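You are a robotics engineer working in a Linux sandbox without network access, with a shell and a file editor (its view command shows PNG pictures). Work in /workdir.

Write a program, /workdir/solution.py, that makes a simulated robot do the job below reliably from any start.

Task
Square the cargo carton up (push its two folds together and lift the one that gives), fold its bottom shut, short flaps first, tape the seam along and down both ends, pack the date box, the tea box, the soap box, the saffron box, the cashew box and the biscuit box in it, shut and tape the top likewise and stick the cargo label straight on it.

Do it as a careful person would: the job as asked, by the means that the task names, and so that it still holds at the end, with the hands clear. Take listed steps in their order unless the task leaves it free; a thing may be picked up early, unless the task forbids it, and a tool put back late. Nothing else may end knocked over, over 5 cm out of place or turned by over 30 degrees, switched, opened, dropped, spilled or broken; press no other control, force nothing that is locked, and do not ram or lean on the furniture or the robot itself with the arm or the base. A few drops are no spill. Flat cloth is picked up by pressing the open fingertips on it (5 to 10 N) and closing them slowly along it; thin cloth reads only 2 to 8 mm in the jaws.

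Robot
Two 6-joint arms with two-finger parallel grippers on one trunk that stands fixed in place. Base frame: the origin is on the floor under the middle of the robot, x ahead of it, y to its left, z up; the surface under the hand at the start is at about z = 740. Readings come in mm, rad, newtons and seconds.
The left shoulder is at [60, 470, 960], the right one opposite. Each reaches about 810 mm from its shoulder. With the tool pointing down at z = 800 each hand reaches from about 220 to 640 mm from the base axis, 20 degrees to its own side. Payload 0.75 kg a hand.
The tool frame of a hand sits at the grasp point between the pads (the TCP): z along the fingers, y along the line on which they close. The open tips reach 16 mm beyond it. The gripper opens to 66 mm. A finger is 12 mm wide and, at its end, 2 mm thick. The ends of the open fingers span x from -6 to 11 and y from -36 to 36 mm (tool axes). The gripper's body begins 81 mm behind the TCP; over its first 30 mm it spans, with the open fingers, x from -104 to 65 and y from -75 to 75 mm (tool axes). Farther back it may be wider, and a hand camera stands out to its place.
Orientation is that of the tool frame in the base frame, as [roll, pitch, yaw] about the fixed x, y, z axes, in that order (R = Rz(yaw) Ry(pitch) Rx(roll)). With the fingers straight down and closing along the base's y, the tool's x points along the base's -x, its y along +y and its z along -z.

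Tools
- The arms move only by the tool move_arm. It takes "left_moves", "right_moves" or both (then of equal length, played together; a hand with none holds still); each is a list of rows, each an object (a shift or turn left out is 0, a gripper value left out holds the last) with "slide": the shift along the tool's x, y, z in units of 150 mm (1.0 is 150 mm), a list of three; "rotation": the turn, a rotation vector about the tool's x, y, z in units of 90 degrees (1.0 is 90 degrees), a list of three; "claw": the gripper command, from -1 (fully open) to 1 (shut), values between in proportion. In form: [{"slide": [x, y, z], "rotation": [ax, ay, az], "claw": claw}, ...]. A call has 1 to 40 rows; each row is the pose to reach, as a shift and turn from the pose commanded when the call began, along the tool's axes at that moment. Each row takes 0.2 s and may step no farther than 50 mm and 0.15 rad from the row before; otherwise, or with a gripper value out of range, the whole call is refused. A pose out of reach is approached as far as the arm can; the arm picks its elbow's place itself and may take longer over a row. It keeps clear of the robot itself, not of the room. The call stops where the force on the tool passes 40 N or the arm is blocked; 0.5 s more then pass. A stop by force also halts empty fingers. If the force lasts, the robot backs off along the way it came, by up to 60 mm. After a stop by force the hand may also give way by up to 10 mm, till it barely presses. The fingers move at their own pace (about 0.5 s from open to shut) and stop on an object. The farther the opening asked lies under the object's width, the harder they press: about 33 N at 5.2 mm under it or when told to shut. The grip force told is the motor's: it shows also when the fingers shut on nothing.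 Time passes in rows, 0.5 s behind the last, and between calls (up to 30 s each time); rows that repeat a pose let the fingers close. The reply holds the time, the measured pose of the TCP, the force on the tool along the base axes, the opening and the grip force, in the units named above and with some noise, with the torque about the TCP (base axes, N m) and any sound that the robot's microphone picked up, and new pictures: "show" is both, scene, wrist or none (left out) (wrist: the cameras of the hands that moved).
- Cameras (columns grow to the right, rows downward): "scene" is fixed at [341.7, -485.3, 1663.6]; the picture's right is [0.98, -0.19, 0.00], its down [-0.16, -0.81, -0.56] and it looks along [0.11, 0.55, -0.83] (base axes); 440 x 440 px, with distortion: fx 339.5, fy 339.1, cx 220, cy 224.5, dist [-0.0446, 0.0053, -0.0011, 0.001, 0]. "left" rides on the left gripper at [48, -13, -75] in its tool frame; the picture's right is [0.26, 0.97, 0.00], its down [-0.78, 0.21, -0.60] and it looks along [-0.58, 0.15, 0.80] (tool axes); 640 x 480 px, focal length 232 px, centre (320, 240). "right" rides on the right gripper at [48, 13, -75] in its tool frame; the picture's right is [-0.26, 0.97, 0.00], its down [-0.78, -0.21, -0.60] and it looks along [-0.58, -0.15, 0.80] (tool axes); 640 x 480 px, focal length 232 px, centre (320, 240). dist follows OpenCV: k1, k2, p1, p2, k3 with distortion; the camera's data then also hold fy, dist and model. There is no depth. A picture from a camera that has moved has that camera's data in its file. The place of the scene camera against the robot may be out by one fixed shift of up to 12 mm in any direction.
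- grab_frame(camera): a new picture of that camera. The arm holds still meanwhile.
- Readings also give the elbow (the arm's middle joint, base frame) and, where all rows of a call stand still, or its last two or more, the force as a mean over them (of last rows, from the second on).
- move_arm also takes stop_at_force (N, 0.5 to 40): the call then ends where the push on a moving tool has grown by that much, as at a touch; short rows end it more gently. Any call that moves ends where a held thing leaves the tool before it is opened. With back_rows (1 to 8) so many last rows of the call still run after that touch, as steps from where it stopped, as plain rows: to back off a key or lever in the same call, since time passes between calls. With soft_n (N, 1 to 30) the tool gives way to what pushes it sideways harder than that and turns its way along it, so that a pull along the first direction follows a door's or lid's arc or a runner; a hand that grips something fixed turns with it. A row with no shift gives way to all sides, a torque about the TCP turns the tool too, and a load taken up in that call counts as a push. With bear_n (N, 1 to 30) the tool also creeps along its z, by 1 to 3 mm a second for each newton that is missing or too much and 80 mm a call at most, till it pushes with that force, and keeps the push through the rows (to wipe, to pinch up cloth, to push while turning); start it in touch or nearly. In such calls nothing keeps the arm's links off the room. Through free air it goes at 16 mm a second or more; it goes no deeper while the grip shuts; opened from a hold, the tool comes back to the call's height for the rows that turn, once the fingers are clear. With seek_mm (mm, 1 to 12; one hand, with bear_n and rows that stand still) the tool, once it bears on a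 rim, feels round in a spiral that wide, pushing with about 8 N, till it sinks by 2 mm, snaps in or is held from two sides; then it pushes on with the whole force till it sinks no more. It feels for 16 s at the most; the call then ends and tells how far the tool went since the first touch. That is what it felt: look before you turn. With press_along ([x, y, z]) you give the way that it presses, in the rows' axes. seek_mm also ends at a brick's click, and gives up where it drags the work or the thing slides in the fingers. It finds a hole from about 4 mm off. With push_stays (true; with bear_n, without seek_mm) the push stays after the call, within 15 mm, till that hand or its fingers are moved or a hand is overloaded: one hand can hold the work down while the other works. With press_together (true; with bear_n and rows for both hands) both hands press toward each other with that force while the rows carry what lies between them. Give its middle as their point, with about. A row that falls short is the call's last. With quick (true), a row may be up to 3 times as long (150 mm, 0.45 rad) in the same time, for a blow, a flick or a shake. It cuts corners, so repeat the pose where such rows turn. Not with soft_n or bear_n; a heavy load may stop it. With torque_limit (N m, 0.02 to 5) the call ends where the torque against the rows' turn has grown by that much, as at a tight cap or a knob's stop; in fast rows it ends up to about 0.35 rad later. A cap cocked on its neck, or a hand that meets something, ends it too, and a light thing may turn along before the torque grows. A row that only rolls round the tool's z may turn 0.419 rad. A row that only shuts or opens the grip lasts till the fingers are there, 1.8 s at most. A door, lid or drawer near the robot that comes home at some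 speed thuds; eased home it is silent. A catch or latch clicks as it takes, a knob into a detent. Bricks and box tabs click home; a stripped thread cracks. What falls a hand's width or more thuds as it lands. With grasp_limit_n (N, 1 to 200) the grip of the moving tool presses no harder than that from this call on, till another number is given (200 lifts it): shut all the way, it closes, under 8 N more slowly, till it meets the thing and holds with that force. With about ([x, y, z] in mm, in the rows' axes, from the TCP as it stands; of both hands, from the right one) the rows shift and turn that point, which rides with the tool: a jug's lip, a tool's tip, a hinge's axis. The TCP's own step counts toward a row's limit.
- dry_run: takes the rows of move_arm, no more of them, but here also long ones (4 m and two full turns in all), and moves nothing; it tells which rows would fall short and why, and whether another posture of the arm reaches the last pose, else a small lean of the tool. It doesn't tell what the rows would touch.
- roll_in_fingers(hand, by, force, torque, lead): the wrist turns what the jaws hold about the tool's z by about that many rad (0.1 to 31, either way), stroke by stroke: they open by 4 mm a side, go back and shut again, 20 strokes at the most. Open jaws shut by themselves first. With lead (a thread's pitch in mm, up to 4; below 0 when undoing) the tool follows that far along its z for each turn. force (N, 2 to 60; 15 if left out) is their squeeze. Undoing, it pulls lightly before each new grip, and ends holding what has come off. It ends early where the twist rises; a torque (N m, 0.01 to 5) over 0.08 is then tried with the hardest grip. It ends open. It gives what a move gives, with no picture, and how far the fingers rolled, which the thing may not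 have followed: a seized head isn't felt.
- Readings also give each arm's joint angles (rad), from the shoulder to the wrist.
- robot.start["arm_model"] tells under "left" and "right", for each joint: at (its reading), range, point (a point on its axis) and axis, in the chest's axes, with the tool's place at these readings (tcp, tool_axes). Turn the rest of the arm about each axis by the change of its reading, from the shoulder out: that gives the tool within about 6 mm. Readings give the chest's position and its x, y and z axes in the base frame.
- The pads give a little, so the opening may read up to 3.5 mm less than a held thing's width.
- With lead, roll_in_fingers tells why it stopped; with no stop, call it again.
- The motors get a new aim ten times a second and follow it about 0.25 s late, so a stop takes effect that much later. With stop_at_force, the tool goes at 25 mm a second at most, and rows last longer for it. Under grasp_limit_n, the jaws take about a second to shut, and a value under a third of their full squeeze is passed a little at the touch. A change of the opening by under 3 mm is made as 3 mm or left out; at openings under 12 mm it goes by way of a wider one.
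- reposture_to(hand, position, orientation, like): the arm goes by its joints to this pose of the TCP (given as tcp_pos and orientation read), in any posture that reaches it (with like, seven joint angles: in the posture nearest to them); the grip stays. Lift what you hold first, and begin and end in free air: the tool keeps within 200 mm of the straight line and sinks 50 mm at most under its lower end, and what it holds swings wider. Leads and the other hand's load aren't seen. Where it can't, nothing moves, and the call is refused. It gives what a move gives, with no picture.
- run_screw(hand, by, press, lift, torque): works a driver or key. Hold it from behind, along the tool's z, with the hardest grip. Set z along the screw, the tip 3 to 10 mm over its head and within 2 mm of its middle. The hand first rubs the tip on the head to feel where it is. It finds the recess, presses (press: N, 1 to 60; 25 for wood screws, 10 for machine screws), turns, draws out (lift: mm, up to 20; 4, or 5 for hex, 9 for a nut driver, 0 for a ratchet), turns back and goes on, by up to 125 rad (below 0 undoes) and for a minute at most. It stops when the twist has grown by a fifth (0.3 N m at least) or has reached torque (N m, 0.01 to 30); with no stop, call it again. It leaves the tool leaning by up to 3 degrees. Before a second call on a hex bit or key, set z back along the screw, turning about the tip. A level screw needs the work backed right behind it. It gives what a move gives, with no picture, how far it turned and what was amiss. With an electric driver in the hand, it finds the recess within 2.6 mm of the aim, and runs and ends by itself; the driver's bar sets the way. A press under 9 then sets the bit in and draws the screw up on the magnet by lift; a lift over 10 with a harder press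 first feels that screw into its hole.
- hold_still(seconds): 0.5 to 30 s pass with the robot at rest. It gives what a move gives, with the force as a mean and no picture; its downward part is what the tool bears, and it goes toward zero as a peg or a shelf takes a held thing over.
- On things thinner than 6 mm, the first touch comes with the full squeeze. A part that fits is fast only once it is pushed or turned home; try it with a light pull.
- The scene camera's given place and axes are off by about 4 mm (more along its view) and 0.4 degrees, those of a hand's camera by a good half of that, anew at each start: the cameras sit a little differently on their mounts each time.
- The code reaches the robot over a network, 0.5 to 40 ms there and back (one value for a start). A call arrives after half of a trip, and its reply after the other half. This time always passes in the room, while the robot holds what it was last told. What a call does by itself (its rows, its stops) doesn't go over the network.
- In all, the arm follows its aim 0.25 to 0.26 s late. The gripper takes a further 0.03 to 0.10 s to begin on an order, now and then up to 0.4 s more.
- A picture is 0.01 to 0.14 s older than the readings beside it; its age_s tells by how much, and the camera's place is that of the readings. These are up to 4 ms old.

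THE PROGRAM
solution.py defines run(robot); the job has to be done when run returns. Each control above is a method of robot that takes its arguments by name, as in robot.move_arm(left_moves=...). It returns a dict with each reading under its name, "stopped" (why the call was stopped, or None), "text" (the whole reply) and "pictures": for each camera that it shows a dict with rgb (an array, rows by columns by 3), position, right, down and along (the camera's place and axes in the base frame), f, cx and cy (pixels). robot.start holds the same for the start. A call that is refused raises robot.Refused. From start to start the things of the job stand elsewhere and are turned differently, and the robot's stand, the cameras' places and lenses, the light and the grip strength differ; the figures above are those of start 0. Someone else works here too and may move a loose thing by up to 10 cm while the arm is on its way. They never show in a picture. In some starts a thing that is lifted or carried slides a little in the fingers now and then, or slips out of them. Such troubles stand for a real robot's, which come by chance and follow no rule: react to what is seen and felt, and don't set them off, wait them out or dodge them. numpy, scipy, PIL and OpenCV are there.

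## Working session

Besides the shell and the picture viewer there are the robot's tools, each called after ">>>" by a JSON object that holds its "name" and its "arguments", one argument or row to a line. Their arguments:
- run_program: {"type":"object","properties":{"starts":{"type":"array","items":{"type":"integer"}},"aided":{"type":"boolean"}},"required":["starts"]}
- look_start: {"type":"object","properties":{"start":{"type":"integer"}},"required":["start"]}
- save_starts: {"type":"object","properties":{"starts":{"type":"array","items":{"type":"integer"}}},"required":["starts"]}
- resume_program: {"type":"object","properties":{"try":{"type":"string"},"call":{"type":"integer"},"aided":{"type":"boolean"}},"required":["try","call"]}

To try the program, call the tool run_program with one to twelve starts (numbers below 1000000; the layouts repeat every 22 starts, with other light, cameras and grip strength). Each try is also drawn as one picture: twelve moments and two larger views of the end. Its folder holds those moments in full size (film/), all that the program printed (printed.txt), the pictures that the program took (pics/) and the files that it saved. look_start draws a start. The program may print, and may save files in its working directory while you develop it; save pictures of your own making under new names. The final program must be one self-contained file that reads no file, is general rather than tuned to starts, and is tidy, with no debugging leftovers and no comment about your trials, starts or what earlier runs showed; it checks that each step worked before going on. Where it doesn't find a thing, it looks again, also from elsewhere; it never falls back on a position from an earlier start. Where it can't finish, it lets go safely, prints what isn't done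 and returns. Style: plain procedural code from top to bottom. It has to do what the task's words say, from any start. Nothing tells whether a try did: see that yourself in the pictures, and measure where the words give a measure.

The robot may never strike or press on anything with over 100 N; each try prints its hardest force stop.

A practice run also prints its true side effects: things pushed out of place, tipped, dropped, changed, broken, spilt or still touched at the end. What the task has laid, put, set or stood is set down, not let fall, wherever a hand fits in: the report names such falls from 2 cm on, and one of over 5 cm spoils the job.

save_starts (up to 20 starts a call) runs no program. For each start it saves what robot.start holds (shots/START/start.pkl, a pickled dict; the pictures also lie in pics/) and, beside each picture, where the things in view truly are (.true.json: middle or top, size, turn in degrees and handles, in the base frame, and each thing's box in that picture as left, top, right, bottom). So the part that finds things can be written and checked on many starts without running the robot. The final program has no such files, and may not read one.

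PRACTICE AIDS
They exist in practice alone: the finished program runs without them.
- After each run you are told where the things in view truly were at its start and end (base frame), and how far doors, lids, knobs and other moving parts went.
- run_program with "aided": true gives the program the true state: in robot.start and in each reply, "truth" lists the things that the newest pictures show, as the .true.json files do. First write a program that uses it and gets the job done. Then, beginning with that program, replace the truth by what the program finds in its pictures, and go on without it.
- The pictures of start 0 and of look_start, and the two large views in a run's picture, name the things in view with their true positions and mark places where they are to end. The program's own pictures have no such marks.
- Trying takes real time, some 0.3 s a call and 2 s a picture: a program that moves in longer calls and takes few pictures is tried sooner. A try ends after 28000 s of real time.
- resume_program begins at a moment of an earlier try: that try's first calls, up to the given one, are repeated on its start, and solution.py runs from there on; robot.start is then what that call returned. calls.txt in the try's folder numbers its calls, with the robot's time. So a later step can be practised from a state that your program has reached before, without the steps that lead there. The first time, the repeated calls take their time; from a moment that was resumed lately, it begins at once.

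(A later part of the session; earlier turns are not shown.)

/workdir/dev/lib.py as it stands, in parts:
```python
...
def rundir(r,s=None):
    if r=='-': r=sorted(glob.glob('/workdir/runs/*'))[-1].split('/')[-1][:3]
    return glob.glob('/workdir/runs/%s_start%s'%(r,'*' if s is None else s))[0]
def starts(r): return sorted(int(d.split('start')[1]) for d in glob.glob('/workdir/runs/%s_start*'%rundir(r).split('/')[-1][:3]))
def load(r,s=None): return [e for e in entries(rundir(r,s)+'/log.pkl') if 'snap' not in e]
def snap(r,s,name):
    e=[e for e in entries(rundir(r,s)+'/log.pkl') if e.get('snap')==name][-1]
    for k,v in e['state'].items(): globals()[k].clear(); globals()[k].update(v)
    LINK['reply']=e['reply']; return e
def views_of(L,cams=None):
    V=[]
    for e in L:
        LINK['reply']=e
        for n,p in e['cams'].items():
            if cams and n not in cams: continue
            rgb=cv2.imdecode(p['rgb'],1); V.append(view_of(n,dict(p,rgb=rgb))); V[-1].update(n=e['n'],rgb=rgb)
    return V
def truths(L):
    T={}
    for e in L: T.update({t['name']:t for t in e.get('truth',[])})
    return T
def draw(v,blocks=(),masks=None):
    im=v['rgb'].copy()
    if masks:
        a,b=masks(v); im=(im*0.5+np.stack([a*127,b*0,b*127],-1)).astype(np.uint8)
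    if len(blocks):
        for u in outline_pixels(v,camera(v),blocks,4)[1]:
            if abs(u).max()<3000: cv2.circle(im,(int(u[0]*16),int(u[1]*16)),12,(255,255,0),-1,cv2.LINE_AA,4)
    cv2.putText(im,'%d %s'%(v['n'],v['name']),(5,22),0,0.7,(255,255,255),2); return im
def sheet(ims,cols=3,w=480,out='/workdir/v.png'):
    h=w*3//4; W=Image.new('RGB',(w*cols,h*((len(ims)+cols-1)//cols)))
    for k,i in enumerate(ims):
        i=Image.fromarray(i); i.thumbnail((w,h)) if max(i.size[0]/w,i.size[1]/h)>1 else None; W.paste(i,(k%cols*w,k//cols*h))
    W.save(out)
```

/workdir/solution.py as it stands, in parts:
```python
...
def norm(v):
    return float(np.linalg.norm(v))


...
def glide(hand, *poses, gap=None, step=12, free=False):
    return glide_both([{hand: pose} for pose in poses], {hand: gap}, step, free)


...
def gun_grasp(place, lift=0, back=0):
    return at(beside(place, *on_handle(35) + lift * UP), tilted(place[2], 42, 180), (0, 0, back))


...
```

```bash
cd /workdir; cat src/p2.py
```

```text
# ---------------------------------------------------------------- pictures

# hue, its tolerance, least and most saturation, from the logarithms of red / green and green / blue
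COLOURS = {'table': (147, 28, 0.1, 0.4), 'card': (61, 19, 0.19, 0.64), 'tape': (61, 19, 0.54, 1.4), 'brown': (58, 20, 0.19, 1.4),
           'red': (8, 14, 0.5, 9), 'date': (42, 12, 0.33, 1.1), 'tea': (140, 18, 0.45, 9), 'soap': (-17, 15, 0.2, 0.7),
           'saffron': (8, 14, 0.5, 9), 'cashew': (82, 10, 0.6, 9), 'biscuit': (-132, 20, 0.38, 9)}


def ramp(x, zero, one):
    return np.clip((x - zero) / (one - zero), 0, 1)


def view_of(name, picture):
    """A picture with its camera's data and its hue and saturation, freed of the cast that the table shows."""
    soft = cv2.GaussianBlur(picture['rgb'].astype(np.float32), (0, 0), 0.7) + 6
    rg, gb, light = np.log(soft[..., 0] / soft[..., 1]), np.log(soft[..., 1] / soft[..., 2]), soft.max(2) - 6
    table = (rg < -0.08) & (rg > -0.4) & (gb > -0.05) & (gb < 0.3) & (light > 60)
    if table.sum() > 6000:
        CAST[name] = (np.median(rg[table]) + 0.2, np.median(gb[table]) - 0.13)
        light = light * 130 / np.clip(np.percentile(light[table], 75), 90, 190)
    rg, gb = rg - CAST[name][0], gb - CAST[name][1]
    return {'name': name, 'soft': soft, 'light': light, 'hue': np.degrees(np.arctan2(gb, rg)), 'sat': np.hypot(rg, gb), 'colours': {},
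            'eye': np.array(picture['position'], float), 'axes': np.column_stack([picture['right'], picture['down'], picture['along']]),
            'focus': np.array([picture['f'], picture.get('fy', picture['f'])]), 'centre': np.array([picture['cx'], picture['cy']]) - 0.5,
            'lens': np.array(picture.get('dist', np.zeros(5)), float), 'q': joints(name) if name in HANDS else None}


def shoot(*names):
    return [view_of(name, LINK['robot'].grab_frame(camera=name)['pictures'][name]) for name in names]


def colour(view, name):
    """How much each pixel is of a colour, from 0 to 1."""
    known, sat, light = view['colours'], view['sat'], view['light']
    if name not in known:
        if name == 'white':
            known[name] = ramp(sat, 0.15, 0.09) * ramp(light, 95, 135)
        elif name == 'dark':
            known[name] = ramp(sat, 0.2, 0.13) * ramp(light, 105, 85)
        else:
            hue, tolerance, least, most = COLOURS[name]
            known[name] = (ramp(np.abs(wrap(view['hue'] - hue)), tolerance + 4, tolerance - 4) * ramp(light, 15, 30)
                           * ramp(sat, 0.85 * least, 1.15 * least) * ramp(sat, 1.1 * most, 0.9 * most))
    return known[name]


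def paint(view, names):
    return np.minimum(sum(colour(view, name) for name in names), 1).astype(np.float32)


def camera(view, cal=None):
    """The true place and axes of a view's camera."""
    offsets = (cal or CAL)[view['name']]
    eye, axes = view['eye'], view['axes']
    if view['name'] in HANDS:
        eye, axes = corrected(view['name'], view['q'], eye, axes, offsets)
    return eye + axes @ offsets[-6:-3], axes @ turn(offsets[-3:])


def project(view, points, cam=None):
    eye, axes = cam or camera(view)
    c = (points - eye) @ axes
    depth = np.maximum(c[..., 2], 1e-3)
    x, y = c[..., 0] / depth, c[..., 1] / depth
    k1, k2, p1, p2, k3 = view['lens']
    r = np.minimum(x * x + y * y, 2.0)
    grow = 1 + r * (k1 + r * (k2 + r * k3))
    if k1:
        x, y = x * grow + 2 * p1 * x * y + p2 * (r + 2 * x * x), y * grow + p1 * (r + 2 * y * y) + 2 * p2 * x * y
    return np.where(c[..., 2:] > 15, np.stack([x, y], -1) * view['focus'] + view['centre'], -1e4)


def sample(image, pixels):
    """The image at these pixels, zero outside it."""
    flat = np.clip(pixels, -1e4, 1e4).astype(np.float32).reshape(-1, 2)
    padded = np.vstack([flat, np.zeros((256 - len(flat) % 256, 2), np.float32)]).reshape(-1, 256, 2)
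    values = cv2.remap(image.astype(np.float32, copy=False), padded[..., 0], padded[..., 1], cv2.INTER_LINEAR)
    return values.reshape((-1,) + image.shape[2:])[:len(flat)].reshape(pixels.shape[:-1] + image.shape[2:])


def blacked_out(view, shapes):
    """The view without what it shows of the shapes, each given by points on its skin."""
    keep = np.ones_like(view['light'])
    for points in shapes:
        pixels = project(view, points)
        pixels = pixels[np.abs(pixels).max(1) < 5000].astype(np.int32)
        if len(pixels):
            cv2.fillConvexPoly(keep, cv2.convexHull(pixels), 0)
    return dict(view, light=view['light'] * keep, sat=view['sat'] * keep, colours={})


def without_loads(view):
    shell = np.array([unit(np.array(way) - 1.0) for way in np.ndindex(3, 3, 3) if way != (1, 1, 1)])
    return blacked_out(view, [pose_of(hand)[0] + pose_of(hand)[1] @ ball[:3] + ball[3] * shell
                              for hand in HANDS for ball in ARM[hand]['held']])


def look(hand, eye, target, across=(0, 0, 0)):
    """Take a picture of target from eye, or near it, aiming just past the fingers; its rows run along across."""
    mount, past_fingers = (48, 13 * MIRROR[hand], -75), frame((-0.12, 0, 1), (1, 0, 0))
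    for nearer, higher in ((0, 0), (0, 40), (50, 0), (50, 60), (110, 60), (110, 130)):
        spot = eye + nearer * unit(SHOULDER[hand] - eye) + higher * UP
        poses = [at(spot, frame(target - spot, (1, 0.01, 0)) @ rz(roll) @ past_fingers.T, mount) for roll in range(0, 360, 15)]
        options = [best_run(hand, [pose]) + (pose,) for pose in poses]
        for _, run, pose in sorted(options, key=lambda x: x[0] + 6 * norm(np.cross(x[2][1][:, 1], across))):
            if run is not None and strain(run) == 0 and room_for(hand, run[0], 66) > 22:
                travel(hand, pose, gap=None if len(ARM[hand]['held']) else 66)
                return shoot(hand)
    return []


# ---------------------------------------------------------------- fitting models to pictures

def on_blocks(blocks, marks, shift=0):
    """The points of marks: rows of block number, place in the block, way along its edge, way outwards."""
    c, R, half = (np.array(x)[marks[:, 0].astype(int)] for x in zip(*blocks))
    return c + np.einsum('nij,nj->ni', R, marks[:, 1:4] * half + shift)


def covered(blocks, eye, points, within=np.inf):
    """Whether a block lies on the ray from eye through each point, within so many times the point's distance."""
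    hit = np.zeros(len(points), bool)
    for c, R, half in blocks:
        start, way = (eye - c) @ R, (points - eye) @ R + 1e-9
        a, b = (-half - start) / way, (half - start) / way
        enter, leave = np.minimum(a, b).max(1), np.maximum(a, b).min(1)
        hit |= (enter < leave) & (enter > 0) & (enter < within)
    return hit


def outline(blocks, eye, spacing):
    """Marks on the outline of the blocks as seen from eye."""
    marks = []
    for number, (c, R, half) in enumerate(blocks):
        seen_from = (eye - c) @ R
        for k in np.flatnonzero(half >= 4):
            i, j = (k + 1) % 3, (k + 2) % 3
            for si, sj in ((1, 1), (1, -1), (-1, 1), (-1, -1)):
                if (si * seen_from[i] > half[i]) != (sj * seen_from[j] > half[j]):
                    n = max(2, int(2 * half[k] / spacing))
                    edge = np.zeros((n, 10))
                    edge[:, [0, 1 + i, 1 + j, 4 + k, 7 + i, 7 + j]] = number, si, sj, 1, si, sj
                    edge[:, 1 + k] = (2 * np.arange(n) + 1) / n - 1
                    marks.append(edge)
    marks = np.vstack(marks)
    return marks[~covered(blocks, eye, on_blocks(blocks, marks, marks[:, 7:] * 2.5))]


def outline_pixels(view, cam, blocks, spacing):
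    """The outline's marks, their pixels and the outward directions there."""
    marks = outline(blocks, cam[0], spacing)
    pixels, along, out = (project(view, on_blocks(blocks, marks, shift), cam) for shift in (0, marks[:, 4:7], marks[:, 7:]))
    normals = (along - pixels)[:, ::-1] * [1, -1]
    normals *= np.sign(((out - pixels) * normals).sum(1))[:, None] / (np.linalg.norm(normals, axis=1, keepdims=True) + 1e-9)
    return marks, pixels, normals


def find_edges(view, cam, blocks, masks, reach, spacing):
    """For each mark of the outline, the nearest change from the inside to the outside colour within reach."""
    marks, pixels, normals = outline_pixels(view, cam, blocks, spacing)
    offsets = np.arange(-reach - 5, reach + 5.1)
    inner, outer = (sample(mask, pixels[:, None] + offsets[:, None] * normals[:, None]) for mask in masks)
    n = len(offsets) - 10
    score = np.minimum(sum(inner[:, k:k + n] for k in (1, 2, 3)), sum(outer[:, k:k + n] for k in (7, 8, 9))) / 3
    best = np.argmax(score - 0.15 * np.abs(offsets[5:-5]) / reach, 1)
    found = score[np.arange(len(best)), best] > 0.7
    marks, normals, pixels = marks[found], normals[found], (pixels + normals * offsets[5 + best][:, None])[found]
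    fine = np.arange(-4.5, 4.6, 0.5)
    shades = sample(view['soft'], pixels[:, None] + fine[:, None] * normals[:, None])
    change = np.maximum(np.einsum('nkc,nc->nk', np.diff(shades, axis=1), shades[:, -3:].mean(1) - shades[:, :3].mean(1)), 0) ** 3
    return marks, normals, pixels + normals * ((change @ (fine[1:] - 0.25)) / (change.sum(1) + 1e-9))[:, None]


def fit(views, model, guess, doubt, masks, reaches, spacing=8.0, cameras=None):
    """The values near guess for which the blocks of model(values) have the outline that the views show."""
    guess, doubt = np.array(guess, float), np.array(doubt, float)
    if not views:
        return guess
    fixed = [camera(view) for view in views]
    cameras = cameras or (lambda values: fixed)
    sides = [masks(view) for view in views]
    change = np.zeros(len(guess))
    for reach in reaches:
        values = guess + change * doubt
        edges = [find_edges(view, cam, model(values), side, reach, spacing) for view, cam, side in zip(views, cameras(values), sides)]

        def misses(trial):
            blocks = model(guess + trial * doubt)
            miss = np.concatenate([((project(view, on_blocks(blocks, marks), cam) - pixels) * normals).sum(1)
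                                   for view, cam, (marks, normals, pixels) in zip(views, cameras(guess + trial * doubt), edges)])
            return np.r_[np.sign(miss) * np.sqrt(np.log1p((miss / (0.15 * reach + 0.3)) ** 2)) / 2, trial]

        change = least_squares(misses, change, max_nfev=12).x
    return guess + change * doubt


def agreement(views, blocks, masks, spacing=8.0):
    """The share of the outline that the views bear out, of all that they show of it."""
    right = wrong = 0
    for view in views:
        inside, outside = masks(view)
        _, pixels, normals = outline_pixels(view, camera(view), blocks, spacing)
        inner, outer = pixels - 3.5 * normals, pixels + 3.5 * normals
        right += np.minimum(sample(inside, inner), sample(np.maximum(outside, 0.6 * (1 - inside)), outer)).sum()
        wrong += np.maximum(sample(outside - colour(view, 'dark'), inner), sample(inside, outer)).sum()
    return right / (right + wrong + 4)


def search(views, parts, headings, centre=(540, 30), radius=(330, 640)):
    """The place (x, y, heading) on the table at which the blocks of each part lie most on, and least beside, its shade."""
    extent = max(norm(c[:2]) + norm((np.abs(R) @ half)[:2]) for blocks, _ in parts for c, R, half in blocks)
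    cell = 4.0 if extent < 120 else 7.0
    margin, cells = math.ceil((extent + 20) / cell), (np.array(radius) / cell).astype(int)

    def grid(middle, counts, z):
        x, y = np.meshgrid(*(m + cell * np.arange(-n, n + 1) for m, n in zip(middle, counts)), indexing='ij')
        return np.stack([x, y, np.full_like(x, z)], -1)

    scores = np.zeros((len(headings), *(2 * cells + 1)))
    for blocks, shade in parts:
        low = min(c[2] - np.abs(R[2]) @ half for c, R, half in blocks)
        high = max(c[2] + np.abs(R[2]) @ half for c, R, half in blocks)
        heights = np.linspace(low + 1, high - 1, 1 + min(3, int((high - low) / 15)))[::-1]
        plans = []
        for z in heights:
            pixels = [project(view, grid(centre, cells + margin, TABLE + z)) for view in views]
            seen = sum(sample(1 - 0.9 * colour(view, 'dark'), p) for view, p in zip(views, pixels))
            plans.append((sum(sample(shade(view), p) for view, p in zip(views, pixels)) / (seen + 0.3)).astype(np.float32))
        for score, angle in zip(scores, headings):
            away = np.array([distances(grid((0, 0), (margin, margin), z).reshape(-1, 3) @ rz(angle), blocks) for z in heights])
            on, beside = away < cell / 2, (away > cell) & (away < 20)
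            kernels = (on / on.sum() - 0.5 * beside / beside.sum()).reshape(-1, 2 * margin + 1, 2 * margin + 1).astype(np.float32)
            score += sum(cv2.filter2D(plan, -1, kernel) for plan, kernel in zip(plans, kernels))[margin:-margin, margin:-margin]
    best = np.unravel_index(np.argmax(scores), scores.shape)
    return np.r_[centre + cell * (best[1:] - cells), headings[best[0]]]


# ---------------------------------------------------------------- the things

BOXES = {'date': (100, 55, 36), 'tea': (90, 52, 40), 'soap': (85, 52, 30),
         'saffron': (60, 45, 22), 'cashew': (85, 50, 38), 'biscuit': (95, 48, 35)}
LABEL_HEIGHT = 75.0
LABEL = [block((0, 0, LABEL_HEIGHT), np.eye(3), (57, 38, 0.2))]
FEEDER = [block((26, 0, 37), np.eye(3), (60, 60, 38))]
LEAFLET = [block((66, 0, 133), ry(26.5), (0.5, 210, 148))]
HUB, ROLLER = np.array([125, 26.4, 0]), np.array([230.4, -35, 0])  # from the middle of the gun's handle
HANDLE = [block((0, 0, 0), np.eye(3), (65, 9.5, 15.5))]
ROLL = [block(HUB, rz(a), (53.5, 7, 25)) for a in range(60, 240, 15)]
HUB_FACE = [block(HUB + 24 * UP, rz(a), (37.7, 5, 1)) for a in range(0, 180, 15)]
NOSE = [block((205, -22, 0), rz(-25), (38, 13, 27)), block((179, 15, 0), rz(-62), (42, 10, 24))]
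PLATE = [block((100, 12, -28), np.eye(3), (47, 29, 1))]
# the gun's axes and its hub's height when it lies flat, upside down, or on edge in one of three ways
GUN_LIES = [(np.eye(3), 29.0), (ry(-2) @ rx(180), 29.0)] + [(ry(a) @ rx(-90), z) for a, z in ((-21, 53.5), (187, 60.0), (52, 53.5))]
LYING = np.array([[0.0, 0, -1], [1, 0, 0], [0, -1, 0]])  # the carton's axes while its bottom faces the robot
FLAT_SKEW = 88.0


def side_of(skew, k):
    """Side k of the carton in its own frame: middle, outward way, half length and half height."""
    s = 1 if k < 2 else -1
    if k % 2:
        out, middle = np.array([0.0, s, 0]), s * 85 * np.array([sin(skew), cos(skew), 0])
    else:
        out, middle = s * np.array([cos(skew), -sin(skew), 0]), np.array([s * 120.0, 0, 0])
    return middle + 1.75 * out, out, (85, 120)[k % 2], (46.8, 50.8)[k % 2]


def carton_blocks(middle, axes, skew, upper=(0, 0, 0, 0), lower=(0, 0, 0, 0)):
    """Walls and flaps; a flap is at 0 degrees in line with its wall and at 90 when shut."""
    blocks = []
    for k in range(4):
        wall, out, length, height = side_of(skew, k)
        along = np.array([-out[1], out[0], 0])
        blocks.append(block(middle + axes @ wall, axes @ np.column_stack([out, along, UP]), (1.75, length, height)))
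        for s, angle in ((1, upper[k]), (-1, lower[k])):
            way, face = s * cos(angle) * UP - sin(angle) * out, s * sin(angle) * UP + cos(angle) * out
            flap = wall + s * height * UP + 43 * way + 1.75 * (face - out)
            blocks.append(block(middle + axes @ flap, axes @ np.column_stack([s * face, along, way]), (1.75, length - 2, 43)))
    return blocks


def lying(x, y, angle, skew):
    """Middle, axes and skew of the carton when it lies on the long wall whose middle is at x, y."""
    axes = rz(angle) @ LYING
    return np.array([x, y, TABLE + 1.75]) - axes @ side_of(skew, 1)[0], axes, skew


def box_blocks(size):
    return [block((0, 0, size[2] / 2), np.eye(3), np.array(size) / 2)]


def flat_blocks(skew):
    return [(c - TABLE * UP, R, half) for c, R, half in carton_blocks(*lying(0, 0, 0, skew))]


def gun_blocks(parts, lie=0):
    """Parts of the gun, given from the point of the table under its hub."""
    axes, height = GUN_LIES[lie]
    return [(axes @ (c - HUB) + height * UP, axes @ R, half) for c, R, half in parts]


def on_table(view):
    """Masks for the inside and outside of anything coloured that stands on the table."""
    return 1 - paint(view, ('table', 'dark')), colour(view, 'table')


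def card_on_table(view):
    return colour(view, 'brown'), colour(view, 'table')


def card_in_room(view):
    return colour(view, 'brown'), paint(view, ('table', 'white'))


def red_on_rest(view):
    return colour(view, 'red'), 1 - colour(view, 'red')


def gun_on_table(view):
    return paint(view, ('red', 'tape')), colour(view, 'table')


def white_on_rest(view):
    return colour(view, 'white'), 1 - colour(view, 'white')


def white_on_table(view):
    return colour(view, 'white'), colour(view, 'table')


def share_of(views, colours, points):
    """The share of these points that the views show in the colours, of those that no arm hides."""
    pixels = [project(view, points) for view in views]
    return (sum(sample(paint(view, colours), p).sum() for view, p in zip(views, pixels))
            / (sum(sample(1 - colour(view, 'dark'), p).sum() for view, p in zip(views, pixels)) + 0.1 * len(points)))


def points_of(blocks, heights=(-1, 0, 1), count=5):
    grid = np.array([(x, y, z) for x in np.linspace(-1, 1, count) for y in np.linspace(-1, 1, count) for z in heights])
    return np.vstack([c + (grid * half) @ R.T for c, R, half in blocks])


def find(views, blocks, colours, own, masks, headings, near=None, others=()):
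    """How well the views bear a thing out, and its place: looked for at near first, then all round the other blocks."""
    def parts(against):
        whole = [(blocks, lambda view: paint(view, colours) - against * masks(view)[1])]
        return whole + [(blocks[:1], lambda view: colour(view, colours[0]))] if colours[1:] else whole

    def areas():
        for far, swing in () if near is None else ((24, 30), (0, 0), (130, 30)):
            yield near[2] + np.arange(-swing, swing + 1, 6), near[:2], (far, far)
        hidden = [points_of([(c, R, half + 6)], (-1, 1), 3) for c, R, half in others]
        rough = search([blacked_out(view, hidden) for view in views], parts(0.35), headings)
        yield sorted(headings, key=lambda angle: abs(wrap(angle - rough[2])))[:18], rough[:2], (36, 36)

    best = (0.0, near)
    for area in areas() if views else ():
        place = fit(views, lambda values: placed(blocks, values), search(views, parts(1), *area), (10, 10, 10), masks, (10, 5, 3), 5.0)
        found = placed(blocks, place)
        shares = [share_of(views, names, points_of([b], (0, 1), 12)) for b, names in zip(found[:4:3], (colours[:1], colours))]
        score = agreement(views, found, masks, 5.0) * min(1, min(shares) / own)
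        best = max((score, place), best, key=lambda x: x[0])
        if score > 0.7:
            break
    return best
```

```bash
cd /workdir; cat > /tmp/a.py <<'EOF'
exec(open('/workdir/dev/lib.py').read())
L=load('108',158); e=snap('108',158,'pack')
S=[x for x in L if 263<=x['n']<=365 and x['cams']]
print([(x['n'],list(x['cams'])) for x in S][:60])
for x in L:
    if x['n'] in (265,292,322,350,363):
        print(x['n'],[ (t['name'],t.get('middle') or t.get('position'),t.get('turn'),t.get('tilt')) for t in x.get('truth',[]) if 'tea' in t['name']])
V=views_of([x for x in S if x['n']<=296],('left','scene'))
sheet([draw(v) for v in V[:12]],4,400)
EOF
python /tmp/a.py
```

```text
[(263, ['left']), (265, ['left']), (267, ['left']), (269, ['left']), (271, ['left']), (272, ['scene']), (274, ['left']), (276, ['left']), (278, ['left']), (280, ['left']), (281, ['scene']), (283, ['left']), (285, ['left']), (287, ['left']), (289, ['left']), (290, ['scene']), (292, ['scene']), (293, ['left']), (295, ['left']), (297, ['left']), (299, ['left']), (301, ['left']), (302, ['scene']), (304, ['left']), (306, ['left']), (308, ['left']), (310, ['left']), (311, ['scene']), (313, ['left']), (315, ['left']), (317, ['left']), (319, ['left']), (320, ['scene']), (322, ['scene']), (323, ['left']), (325, ['left']), (327, ['left']), (329, ['left']), (331, ['left']), (332, ['scene']), (334, ['left']), (336, ['left']), (338, ['left']), (340, ['left']), (341, ['scene']), (343, ['left']), (345, ['left']), (347, ['left']), (349, ['left']), (350, ['scene']), (360, ['scene']), (361, ['left']), (363, ['left']), (365, ['scene'])]
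265 [('tea box', None, None, 19)]
292 [('tea box', None, None, 19)]
322 [('tea box', None, None, 19)]
350 [('tea box', None, None, 19)]
363 [('tea box', None, None, 90)]
```

View /workdir/v.png

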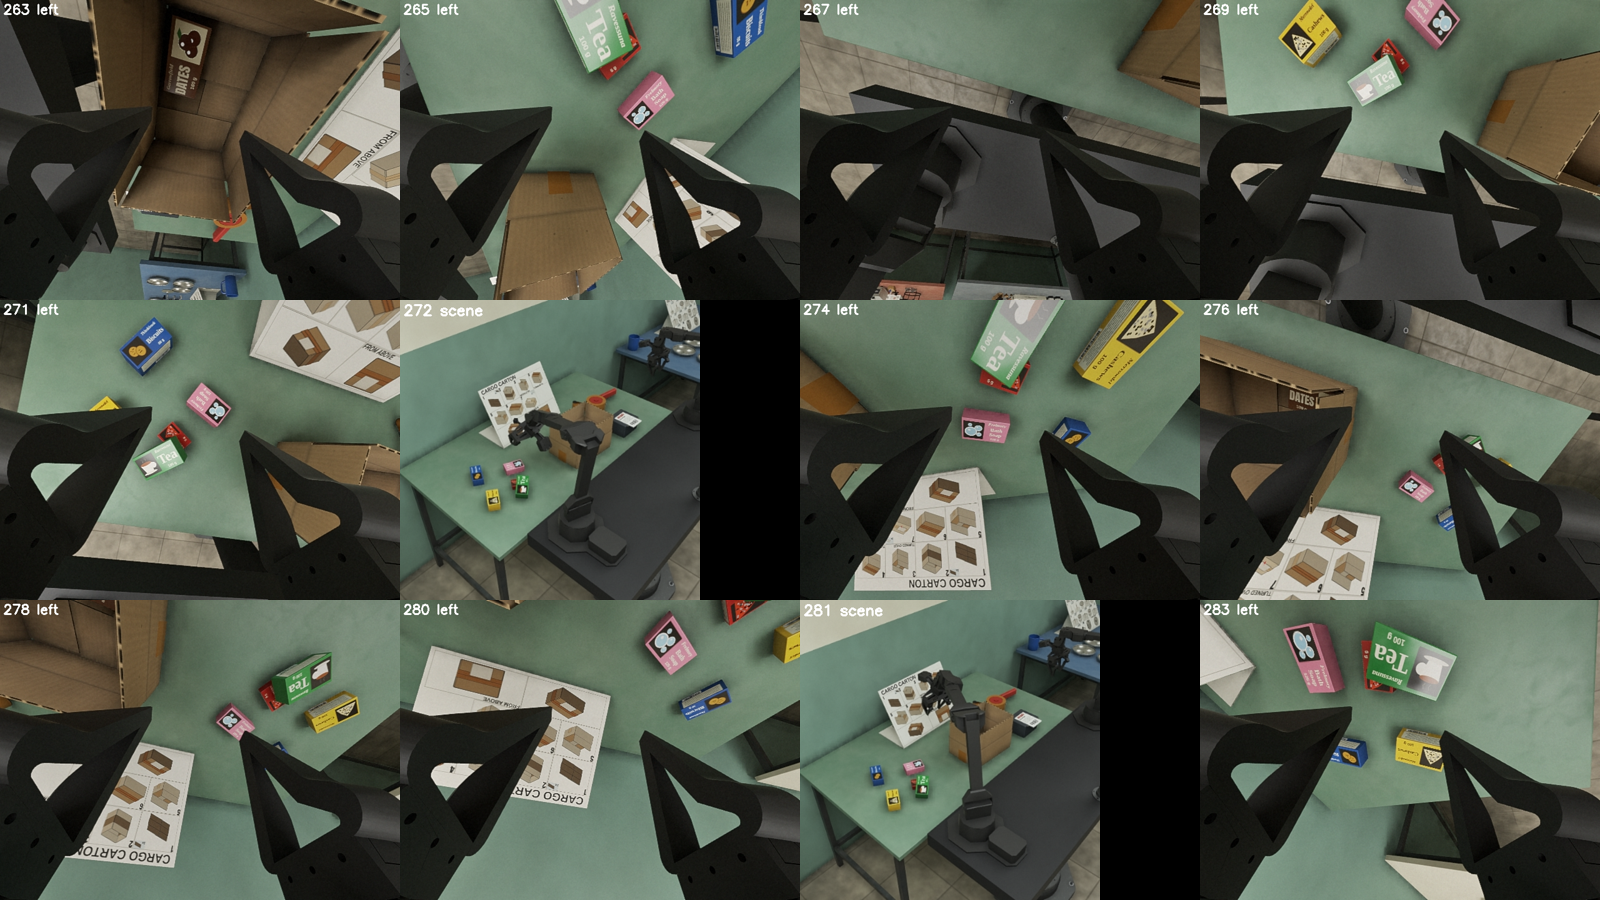

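```bash
cd /workdir; cat > /tmp/b.py <<'EOF'
import difflib, sys
def rd(p):
    out=[];t=0
    for l in open(p):
        w=l.split(); out.append((int(w[0]),float(w[1]),float(w[1])-t,w[3])); t=float(w[1])
    return out
exec(open('/workdir/dev/lib.py').read())
a=rd('/workdir/runs/107_start158/calls.txt'); b=rd('/workdir/runs/108_start158/calls.txt')
L={e['n']:e for e in load('108',158)}
print(list(L[100].keys()))
key=lambda c:(c[3],round(c[2]) if c[3]=='move_arm' else 0)
sm=difflib.SequenceMatcher(None,[c[3] for c in a],[c[3] for c in b],autojunk=False)
for tag,i1,i2,j1,j2 in sm.get_opcodes():
    if tag!='equal': print(tag,i1,i2,j1,j2,L.get(j1,{}).get('where'))
    else:
        for i,j in zip(range(i1,i2),range(j1,j2)):
            if a[i][3]=='move_arm' and abs(a[i][2]-b[j][2])>0.45 and abs(a[i][2]-b[j][2])>0.12*b[j][2]: print('   ',a[i][0],round(a[i][2],1),b[j][0],round(b[j][2],1),L.get(b[j][0],{}).get('where'))
EOF
python /tmp/b.py | head -90
```

```text
['stopped', 'text', 'taken', 'truth', 'cams', 'n', 'call', 'tag', 'stage', 'cal', 'aim', 'held', 'carton', 'gun', 'place', 'moved', 'clock', 'left_tcp_pos', 'left_orientation', 'left_wrist_force', 'left_moment', 'left_finger_gap', 'left_finger_force', 'left_joint angles', 'left_elbow', 'right_tcp_pos', 'right_orientation', 'right_wrist_force', 'right_moment', 'right_finger_gap', 'right_finger_force', 'right_joint angles', 'right_elbow']
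    39 6.2 39 8.0 None
    89 9.3 89 10.7 None
delete 89 90 89 89 None
delete 93 94 92 92 None
delete 126 127 124 124 None
    128 1.0 125 2.1 None
    129 6.8 126 1.0 None
    130 2.9 127 6.8 None
    131 9.0 128 2.9 None
    132 1.9 129 8.9 None
    136 1.9 133 2.5 None
    194 21.7 191 26.0 None
    230 2.0 227 1.3 None
    231 1.3 228 2.4 None
    234 1.3 231 4.3 None
insert 234 234 231 238 None
    235 0.7 239 3.2 None
insert 237 237 241 362 None
    239 1.4 364 4.3 None
    242 1.4 367 2.2 None
    244 2.2 369 3.1 None
    247 4.2 372 2.4 None
    256 0.8 381 1.3 None
    258 4.5 383 3.6 None
    266 4.1 391 2.0 None
    275 0.7 400 1.5 None
delete 278 294 403 403 None
    296 4.0 405 7.0 None
    304 2.1 413 6.0 None
    412 1.4 521 0.7 None
    413 1.3 522 0.7 None
    414 2.7 523 1.4 None
insert 414 414 523 576 None
    477 3.7 639 0.7 None
    478 6.5 640 3.8 None
    479 3.6 641 6.4 None
    480 2.0 642 3.5 None
    481 3.8 643 2.1 None
    482 2.3 644 3.8 None
    483 3.2 645 2.5 None
    484 1.9 646 3.2 None
    485 5.5 647 1.9 None
    489 4.0 651 5.1 None
insert 489 489 651 652 None
```

```bash
cd /workdir; sed -n 222,312p runs/107_start158/calls.txt | awk '{printf "%s:%s%s ", $1, $2, substr($4,1,1)}'; echo; ls runs/107_start158/pics/*.png | xargs -n1 basename | awk -F_ '$1>=235 && $1<=335' | tr '\n' ' '; cat runs/107_start158/pics/2[5]*_left.json | head -c 600
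```

```text
222:533.1m 223:542.2m 224:542.9m 225:542.9g 226:548.0m 227:548.0g 228:548.1g 229:549.5m 230:551.5m 231:552.8m 232:553.7m 233:555.6m 234:556.9m 235:557.6m 236:558.4m 237:558.4g 238:558.4g 239:559.8m 240:559.8g 241:559.9g 242:561.3m 243:562.6m 244:564.8m 245:566.1m 246:567.8m 247:572.0m 248:572.0g 249:572.0g 250:572.1g 251:575.7m 252:579.8m 253:581.5m 254:582.9m 255:586.0m 256:586.8m 257:586.8g 258:591.3m 259:591.3g 260:591.4g 261:592.8m 262:594.2m 263:596.5m 264:598.0m 265:599.8m 266:603.9m 267:603.9g 268:603.9g 269:604.0g 270:608.1m 271:612.3m 272:614.0m 273:615.3m 274:618.5m 275:619.2m 276:619.2g 277:622.8m 278:622.8g 279:622.9g 280:624.3m 281:625.8m 282:628.2m 283:629.5m 284:631.2m 285:633.4m 286:633.4g 287:633.5g 288:633.5g 289:637.7m 290:642.0m 291:643.8m 292:645.1m 293:648.2m 294:649.8m 295:649.8g 296:653.8m 297:653.8g 298:653.9g 299:655.3m 300:656.7m 301:659.4m 302:660.7m 303:662.5m 304:664.6m 305:664.6g 306:664.7g 307:664.7g 308:668.9m 309:673.2m 310:675.5m 311:676.8m 312:680.2m 
236_scene.png 239_scene.png 240_left.png 241_right.png 252_scene.png 253_left.png 254_right.png 258_left.png 260_scene.png 261_left.png 270_scene.png 271_left.png 273_scene.png 274_left.png 281_scene.png 282_left.png 283_right.png 290_left.png 292_scene.png 293_left.png 300_scene.png 301_left.png 302_right.png 309_left.png 311_scene.png 312_left.png 319_scene.png 320_left.png 321_right.png 328_left.png 330_scene.png 331_left.png {"position": [300.5, 213.2, 953.8], "right": [-0.6894, -0.6362, 0.3465], "down": [-0.7198, 0.6559, -0.2278], "along": [-0.0823, -0.4065, -0.91], "f": 232.3, "cx": 320.0, "cy": 240.0, "age_s": 0.05}{"position": [392.1, 86.3, 1047.0], "right": [0.9801, 0.192, 0.051], "down": [0.123, -0.7882, 0.603], "along": [0.156, -0.5847, -0.7961], "f": 232.3, "cx":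 320.0, "cy": 240.0, "age_s": 0.019}
```

```bash
cd /workdir; python - <<'EOF'
import cv2,numpy as np
d='/workdir/runs/107_start158/pics/'
t=[]
for f in ['260_scene','270_scene','273_scene','261_left','271_left','274_left']:
    im=cv2.imread(d+f+'.png')
    if 'scene' in f: im=cv2.resize(im[130:350,30:323],(640,480),interpolation=cv2.INTER_CUBIC)
    cv2.putText(im,f,(5,25),0,0.8,(0,255,255),2); t.append(im)
cv2.imwrite('/workdir/v.png',cv2.resize(np.vstack([np.hstack(t[:3]),np.hstack(t[3:])]),None,fx=0.8,fy=0.8))
EOF
```

```text
(no output)
```

View /workdir/v.png

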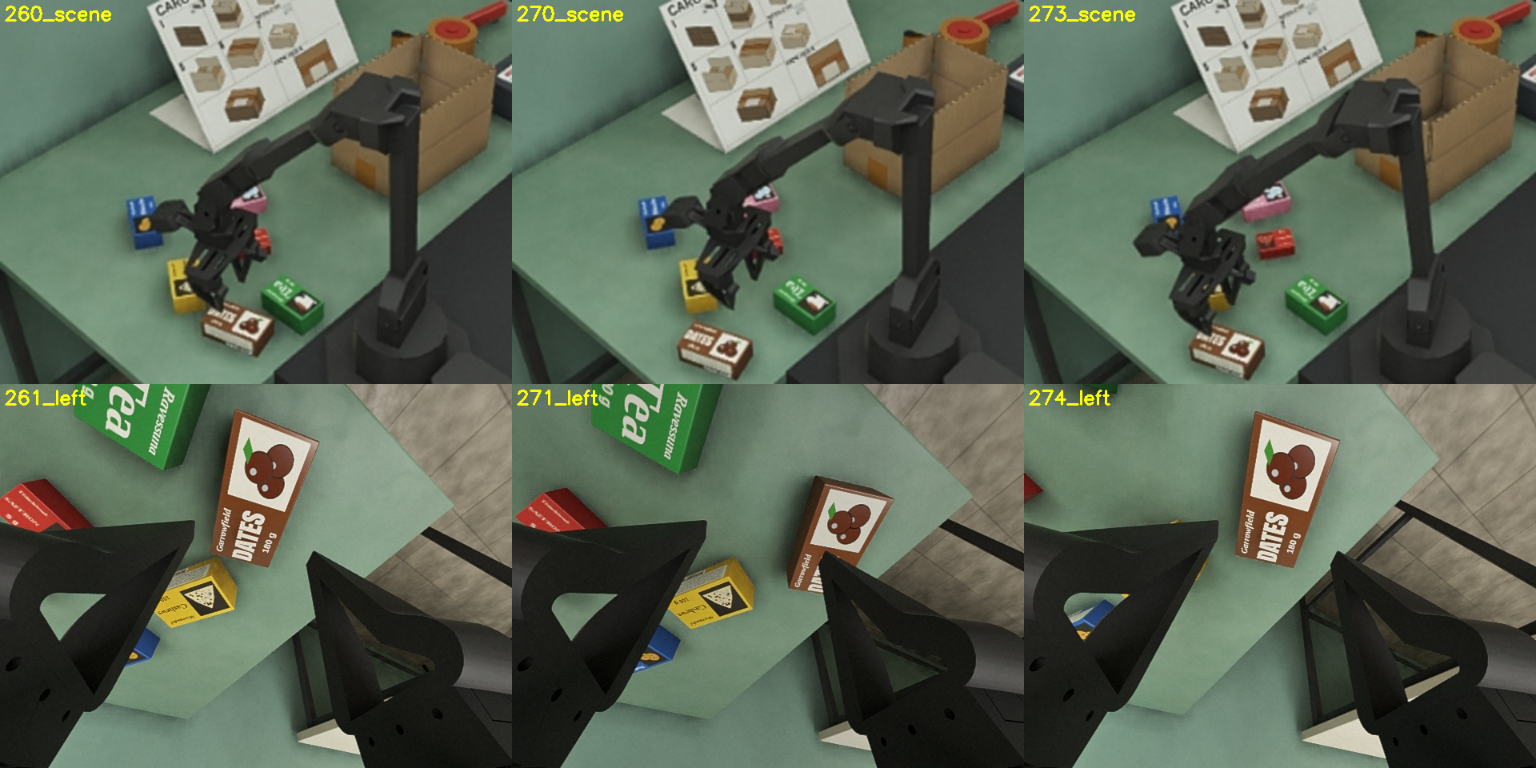

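```bash
cd /workdir; sed -n 1,60p src/p1.py | cut -c1-150 | head -64; grep -n "^def " src/p1.py | awk -F'[ (]' '{printf "%s ", $2}'; echo; sed -n '/^def play/,$p' src/p1.py
```

```text
"""Sets up, packs, tapes and labels the cargo carton.

Lengths are in mm, angles in degrees, forces in N, all in the base frame unless said otherwise.
A pose is (point, axes, push): where the tool is to be and the force that it is to exert there.
A block is (middle, axes, half sizes); every thing is modelled as a list of blocks.
The carton's frame has x along the seam and z towards the flaps that are being worked on.
Its sides are numbered 0 (end at +x), 1 (long, at +y), 2 (end at -x) and 3 (long, at -y).
"""
import math

import cv2
import numpy as np
from scipy.optimize import least_squares
from scipy.spatial.transform import Rotation

HANDS = ('left', 'right')
TABLE = 740.0
UP = np.array([0.0, 0.0, 1.0])
NO_PUSH = np.zeros(3)

LINK = {}      # the robot and its last reply
ARM = {}       # for each hand: what it was told, where it is meant to be, what it carries
CAL = {'left': np.zeros(12), 'right': np.zeros(12), 'scene': np.zeros(6)}  # joint and camera offsets
CAST = {'left': (0, 0), 'right': (0, 0), 'scene': (0, 0)}                  # colour cast of each camera
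ROOM = {}      # the blocks that the arms keep clear of, by name
PLACE = {}     # x, y and heading of the loose things
LIE = {}       # for a thing that does not lie flat, the number of the way that it lies
CARTON = {}    # middle, axes, skew and flap angles of the carton
GUN = {}       # roller and axes of the tape gun in the right tool's frame


# ---------------------------------------------------------------- geometry

def sin(angle):
    return math.sin(math.radians(angle))


def cos(angle):
    return math.cos(math.radians(angle))


def atan2(y, x):
    return math.degrees(math.atan2(y, x))


def wrap(angle, period=360):
    return (angle + period / 2) % period - period / 2


def norm(v):
    return float(np.linalg.norm(v))


def unit(v):
    return np.asarray(v, float) / norm(v)


def rx(a):
    return np.array([[1, 0, 0], [0, cos(a), -sin(a)], [0, sin(a), cos(a)]])

sin cos atan2 wrap norm unit rx ry rz turn turn_of heading frame tilted at moved between steps_between block placed distances need cheapest chain forward eased postures follow strain best_run jacobian corrected joints read_pose pose_of aim_of missed gap_of own_weight resync motor_pose anchor row_for play glide_both glide grip wait settle carry balls_of room_for joint_line route travel draw_back park 
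def play(paths, gaps=None, free=False, **options):
    """Send the hands along equally long lists of poses. Returns False if the robot cut the move short."""
    count = len(next(iter(paths.values())))
    gaps = {hand: gap if isinstance(gap, list) else [gap] * count for hand, gap in {**dict.fromkeys(paths), **(gaps or {})}.items()}
    runs = {hand: follow(hand, ARM[hand]['q'], path) for hand, path in paths.items()}
    need(all(run is not None for run in runs.values()), 'a pose is out of reach')
    rows, last = [], {hand: ARM[hand]['sent'] for hand in paths}
    for i in range(count):
        goal = {hand: motor_pose(hand, runs[hand][i], paths[hand][i]) for hand in paths}
        n = max(steps_between(last[hand], goal[hand], 49, 8.4) for hand in paths)
        rows += [(i, {hand: between(last[hand], goal[hand], (k + 1) / n) for hand in paths}) for k in range(n)]
        last = goal
    for first in range(0, len(rows), 40):
        part = rows[first:first + 40]
        moves = {hand + '_moves': [row_for(hand, row[hand], gaps[hand][i]) for i, row in part] for hand in paths}
        reply = LINK['reply'] = LINK['robot'].move_arm(**moves, **options)
        for hand in paths:
            ARM[hand].update(sent=part[-1][1][hand], anchored=False)
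        if reply['stopped'] or 'out of reach' in reply['text']:
            for hand in HANDS:
                if hand in paths:
                    resync(hand)
                elif reply['stopped']:
                    ARM[hand]['sent'] = read_pose(hand)
            if 'left the tool' not in (reply['stopped'] or '') or any(len(ARM[hand]['held']) for hand in paths):
                return False
            i = part[int(reply['stopped'].split('row ')[1].split()[0]) - 1][0]
            return play({hand: paths[hand][i:] for hand in paths}, {hand: gaps[hand][i:] for hand in paths}, free, **options)
    if free:
        for hand in paths:
            anchor(hand)
    return True


def glide_both(stations, gaps=None, step=12, free=False):
    """Move in straight lines; the hands pass each station, a dict of poses, together."""
    now = {hand: aim_of(hand) for hand in stations[0]}
    paths = {hand: [] for hand in now}
    for station in stations:
        n = max(steps_between(now[hand], station[hand], step, 5.7) for hand in now)
        for hand in now:
            paths[hand] += [between(now[hand], station[hand], (k + 1) / n) for k in range(n)]
        now = station
    return play(paths, gaps, free)


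def glide(hand, *poses, gap=None, step=12, free=False):
    return glide_both([{hand: pose} for pose in poses], {hand: gap}, step, free)


def grip(hand, gap, **options):
    return play({hand: [aim_of(hand)] * 4}, {hand: gap}, **options)


def wait(seconds):
    LINK['reply'] = LINK['robot'].hold_still(seconds=seconds)


def settle(*hands):
    """Trim out what is left of the miss of hands that are in free air."""
    for _ in range(2):
        off = [hand for hand in hands if norm(pose_of(hand)[0] - aim_of(hand)[0]) > 2
               or norm(turn_of(pose_of(hand)[1].T @ aim_of(hand)[1])) > 0.6]
        if not off:
            return
        for hand in off:
            anchor(hand)
        play({hand: [aim_of(hand)] for hand in off}, free=True)


def carry(hand, balls=(), weight=0.0, lever=(0, 0, 0), pivot=TIP):
    """Note what a hand holds: balls (x, y, z, radius) round it, its weight and its working point, in the tool's frame."""
    ARM[hand].update(held=np.array(balls, float).reshape(-1, 4), weight=weight, lever=np.array(lever, float), pivot=pivot)


# ---------------------------------------------------------------- routes clear of the room

GRIPPER = [(0, y, -95, 23) for y in (-58, -29, 0, 29, 58)] + [(-68, 0, -102, 26), (-95, 0, -108, 28), (0, 0, -130, 34),
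                                                              (0, 0, -165, 34), (0, 0, -200, 36)]
FINGER = [(2, 1, 11, 6), (2, 3, -4, 9), (1, 5, -22, 13), (8, 9, -44, 14), (-7, 9, -44, 14), (13, 12, -66, 16), (-13, 12, -66, 16)]
BEAM = [block((-15, 0, 808), np.eye(3), (200, 700, 25))] + [block(SHOULDER[hand] - 70 * UP, np.eye(3), (60, 60, 70)) for hand in HANDS]


def balls_of(hand, q, gap):
    """Middles and radii of balls that cover the forearm, the hand and what it holds."""
    elbow, wrist, point, axes = chain(hand, q)
    fingers = [(x, s * (gap / 2 + y), z, r) for s in (-1, 1) for x, y, z, r in FINGER]
    tool = np.vstack([GRIPPER, (52, 13 * MIRROR[hand], -84, 21), fingers, ARM[hand]['held']])
    forearm = elbow + np.outer(np.linspace(0, 0.88, 8), wrist - elbow)
    return np.vstack([point + tool[:, :3] @ axes.T, forearm]), np.r_[tool[:, 3], np.full(8, 38.0)]


def room_for(hand, q, gap, without=()):
    """The least distance from the arm to the room, its own stand and (unless left out) the other arm."""
    middles, radii = balls_of(hand, q, gap)
    blocks = BEAM + [b for name, thing in ROOM.items() if name not in without for b in thing]
    least = (distances(middles, blocks) - radii).min()
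    other = HANDS[hand == 'left']
    if other not in without:
        others, sizes = balls_of(other, ARM[other]['q'], gap_of(other))
        least = min(least, (np.linalg.norm(middles[:, None] - others, axis=2) - radii[:, None] - sizes).min() - 10)
    return least


def joint_line(hand, q0, q1):
    """Poses along a straight line in the joints; the wrist is turned before or after it passes straight."""
    stops = [q0, q1]
    b0, b1 = q0[4] - CAL[hand][4], q1[4] - CAL[hand][4]
    if b0 * b1 < 0:
        a, b = (q0 + (q1 - q0) * np.clip((b0 - np.sign(b0) * e) / (b0 - b1), 0, 1) for e in (10, -10))
        before, after = max(abs(b0) - 10, 1e-6), max(abs(b1) - 10, 1e-6)
        a[[3, 5]] = b[[3, 5]] = (q0 + (q1 - q0) * before / (before + after))[[3, 5]]
        straight, e = (a + b) / 2, np.sign(b0) * 3.5 * np.eye(6)[4]
        straight[4] = CAL[hand][4]
        stops = [q0, a, straight + e, straight - e, b, q1]
    path = []
    for a, b in zip(stops, stops[1:]):
        poses = [forward(hand, q) for q in np.linspace(a, b, 7)]
        length = max(max(norm(v[0] - u[0]) / 32, norm(turn_of(u[1].T @ v[1])) / 6.3) for u, v in zip(poses, poses[1:]))
        n = max(1, math.ceil(max(6 * length, np.abs(b - a).max() / 11)))
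        path += [forward(hand, q) + (q,) for q in np.linspace(a, b, n + 1)[1:]]
    return path


def route(hand, goal, gap):
    """A short path to the joint angles that keeps 30 mm from everything, or as much as its ends allow."""
    start, dice = ARM[hand]['q'], np.random.default_rng(0)
    ends = [(q, room_for(hand, q, gap) - 3) for q in (start, goal)]
    best = (np.inf, None, 0)
    for attempt in range(400):
        spread = min(0.15 + attempt / 150, 1.0)
        shares = ((0.5,), (0.15, 0.85), (0.1,), (0.9,))[attempt % 4] if attempt else ()
        vias = [start + (goal - start) * f + spread * dice.normal([0, -23, 0, 0, 0, 0], [23, 17, 23, 34, 29, 29]) for f in shares]
        if vias and strain(np.array(vias)) > 0:
            continue
        stops = [start] + vias + [goal]
        path = [pose for a, b in zip(stops, stops[1:]) for pose in joint_line(hand, a, b)]
        short = 0
        for pose in path:
            wanted = min([30] + [room + 0.9 * np.abs(pose[3] - q) @ JOINT_COST for q, room in ends])
            short = max(short, wanted - room_for(hand, pose[3], gap))
            if 10 * short + len(path) >= best[0]:
                break
        else:
            best = (10 * short + len(path), path, short)
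        if best[2] == 0 and (attempt == 0 or attempt > 30):
            break
    need(best[2] < 28, 'the %s arm has no free way' % hand)
    return best[1]


def travel(hand, *poses, gap=None):
    """Go through free air to the first pose, in a posture from which the others can be followed."""
    run = best_run(hand, poses)[1]
    need(run is not None, 'a pose is out of the %s arm\'s reach' % hand)
    for _ in range(3):
        if play({hand: route(hand, run[0], max(gap or 0, gap_of(hand)))}, {hand: gap}, free=True):
            return True
        if 'left the tool' in (LINK['reply']['stopped'] or ''):
            return False
    need(norm(pose_of(hand)[0] - poses[0][0]) < 25, 'the %s arm is held up' % hand)
    return True


def draw_back(hand):
    """Lift a hand off whatever it touches."""
    resync(hand)
    glide(hand, moved(aim_of(hand), 70 * UP - 20 * aim_of(hand)[1][:, 2]))


def park(hand):
    travel(hand, at((300, -430 * MIRROR[hand], 1030), tilted(0, 0)))
```

```bash
cd /workdir; grep -n "glide('left', hold, step=8)\|glide('right', gun_grasp(place, 4), step=8, free=True)" solution.py; cat > /tmp/c.py <<'EOF'
exec(open('/workdir/dev/lib.py').read())
import collections
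D=collections.defaultdict(list)
for r in ('108','104'):
  src=open(rundir(r)+'/solution.py').read().split('\n')
  for s in starts(r):
    L=load(r,s)
    for a,b in zip(L,L[1:]):
        t=b['tag']
        if b['call']!='move_arm' or ':' not in t: continue
        line=src[int(t.split(':')[1])-1]
        for key,h in (("glide('left', hold, step=8)",'left'),("gun_grasp(place, 4), step=8, free=True",'right')):
            if key in line: D[h].append(np.r_[np.array(b[h+'_wrist_force'])-a[h+'_wrist_force'],s])
for h,v in D.items():
    v=np.array(v); n=np.linalg.norm(v[:,:3],axis=1)
    print(h,len(v),np.percentile(n,[50,90,99,100]),np.percentile(v[:,2],[0,50,90,99,100]),v[np.argsort(-n)[:4]])
EOF
python /tmp/c.py
```

```text
1547:        glide('right', gun_grasp(place, 4), step=8, free=True)
1815:        glide('left', hold, step=8)
right 54 [2.2 5.6 6.6 6.7] [-1.4  0.2  1.1  2.2  2.3] [[ -6.7   0.3  -0.1 167. ]
 [ -6.4   1.1  -0.2 171. ]
 [ -6.1   0.7   0.2 145. ]
 [ -5.8   1.8   0.7 141. ]]
left 153 [ 1.6  4.2 25.6 32.2] [-24.3   0.    1.1  19.8  30. ] [[-10.9   4.6  30.  171. ]
 [-16.1  -1.4  20.8 148. ]
 [-16.2  -2.   18.9 170. ]
 [  2.8   4.1 -24.3 158. ]]
```

```bash
cd /workdir; cat > /tmp/c.py <<'EOF'
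exec(open('/workdir/dev/lib.py').read())
for r in ('108','104','099','096'):
  src=open(rundir(r)+'/solution.py').read().split('\n')
  for s in starts(r):
    L=load(r,s); k=0
    for i,(a,b) in enumerate(zip(L,L[1:])):
        t=b['tag']
        if b['call']!='move_arm' or ':' not in t: continue
        line=src[int(t.split(':')[1])-1]
        if "glide('left', hold, step=8)" in line:
            d=np.array(b['left_wrist_force'])-a['left_wrist_force']
            if norm(d)>7:
                T=truths(L[:i+1]); p=np.array(b['left_tcp_pos'])
                near=min((t for t in T.values() if t['name'].endswith('box')),key=lambda t:norm(np.array(t.get('xyz',t.get('centre',t.get('pos',[0,0,0]))))[:2]-p[:2]))
                R=Rotation.from_euler('xyz',b['left_orientation']).as_matrix()
                print(r,s,b['n'],k,d,p,np.array(a['left_tcp_pos']),'z',R[:,2]*10,'y',R[:,1]*10,'gap',L[i+2]['left_finger_gap'],np.array(L[i+2]['left_wrist_force'])-a['left_wrist_force'])
            k+=1
print(near)
EOF
python /tmp/c.py
```

```text
108 158 353 3 [  2.8   4.1 -24.3] [421.1 392.6 809.6] [426.1 393.7 819.1] z [ 1.   0.7 -9.9] y [-6.1 -7.8 -1.2] gap 45.0 [  2.7   3.6 -23.8]
108 164 303 4 [-8.1  1.   1.9] [667.8 374.4 774.5] [668.6 376.5 803.1] z [ 1.7 -4.4 -8.8] y [9.9 0.6 1.6] gap 52.0 [-2.5  1.6  1.8]
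108 170 288 3 [-16.2  -2.   18.9] [422.3 462.2 765.3] [422.3 462.2 790.9] z [ 4.2 -2.4 -8.8] y [ 1.8  9.7 -1.8] gap 46.4 [-5.7  0.9  6.1]
108 171 263 2 [-10.9   4.6  30. ] [419.5 319.1 788.8] [419.7 318.9 800.2] z [-4.5 -1.1 -8.9] y [ 1.1 -9.9  0.6] gap 0.0 [-3.4 -0.2 -1. ]
104 148 282 3 [-16.1  -1.4  20.8] [425.4 462.2 765.1] [425.2 462.  787.7] z [ 4.1 -2.3 -8.8] y [ 1.8  9.7 -1.7] gap 46.2 [-7.3  1.9 12. ]Traceback (most recent call last):
  File "/tmp/c.py", line 5, in <module>
    L=load(r,s); k=0
  File "<string>", line 14, in load
  File "<string>", line 6, in entries
FileNotFoundError: [Errno 2] No such file or directory: '/workdir/runs/099_start113/log.pkl'
```

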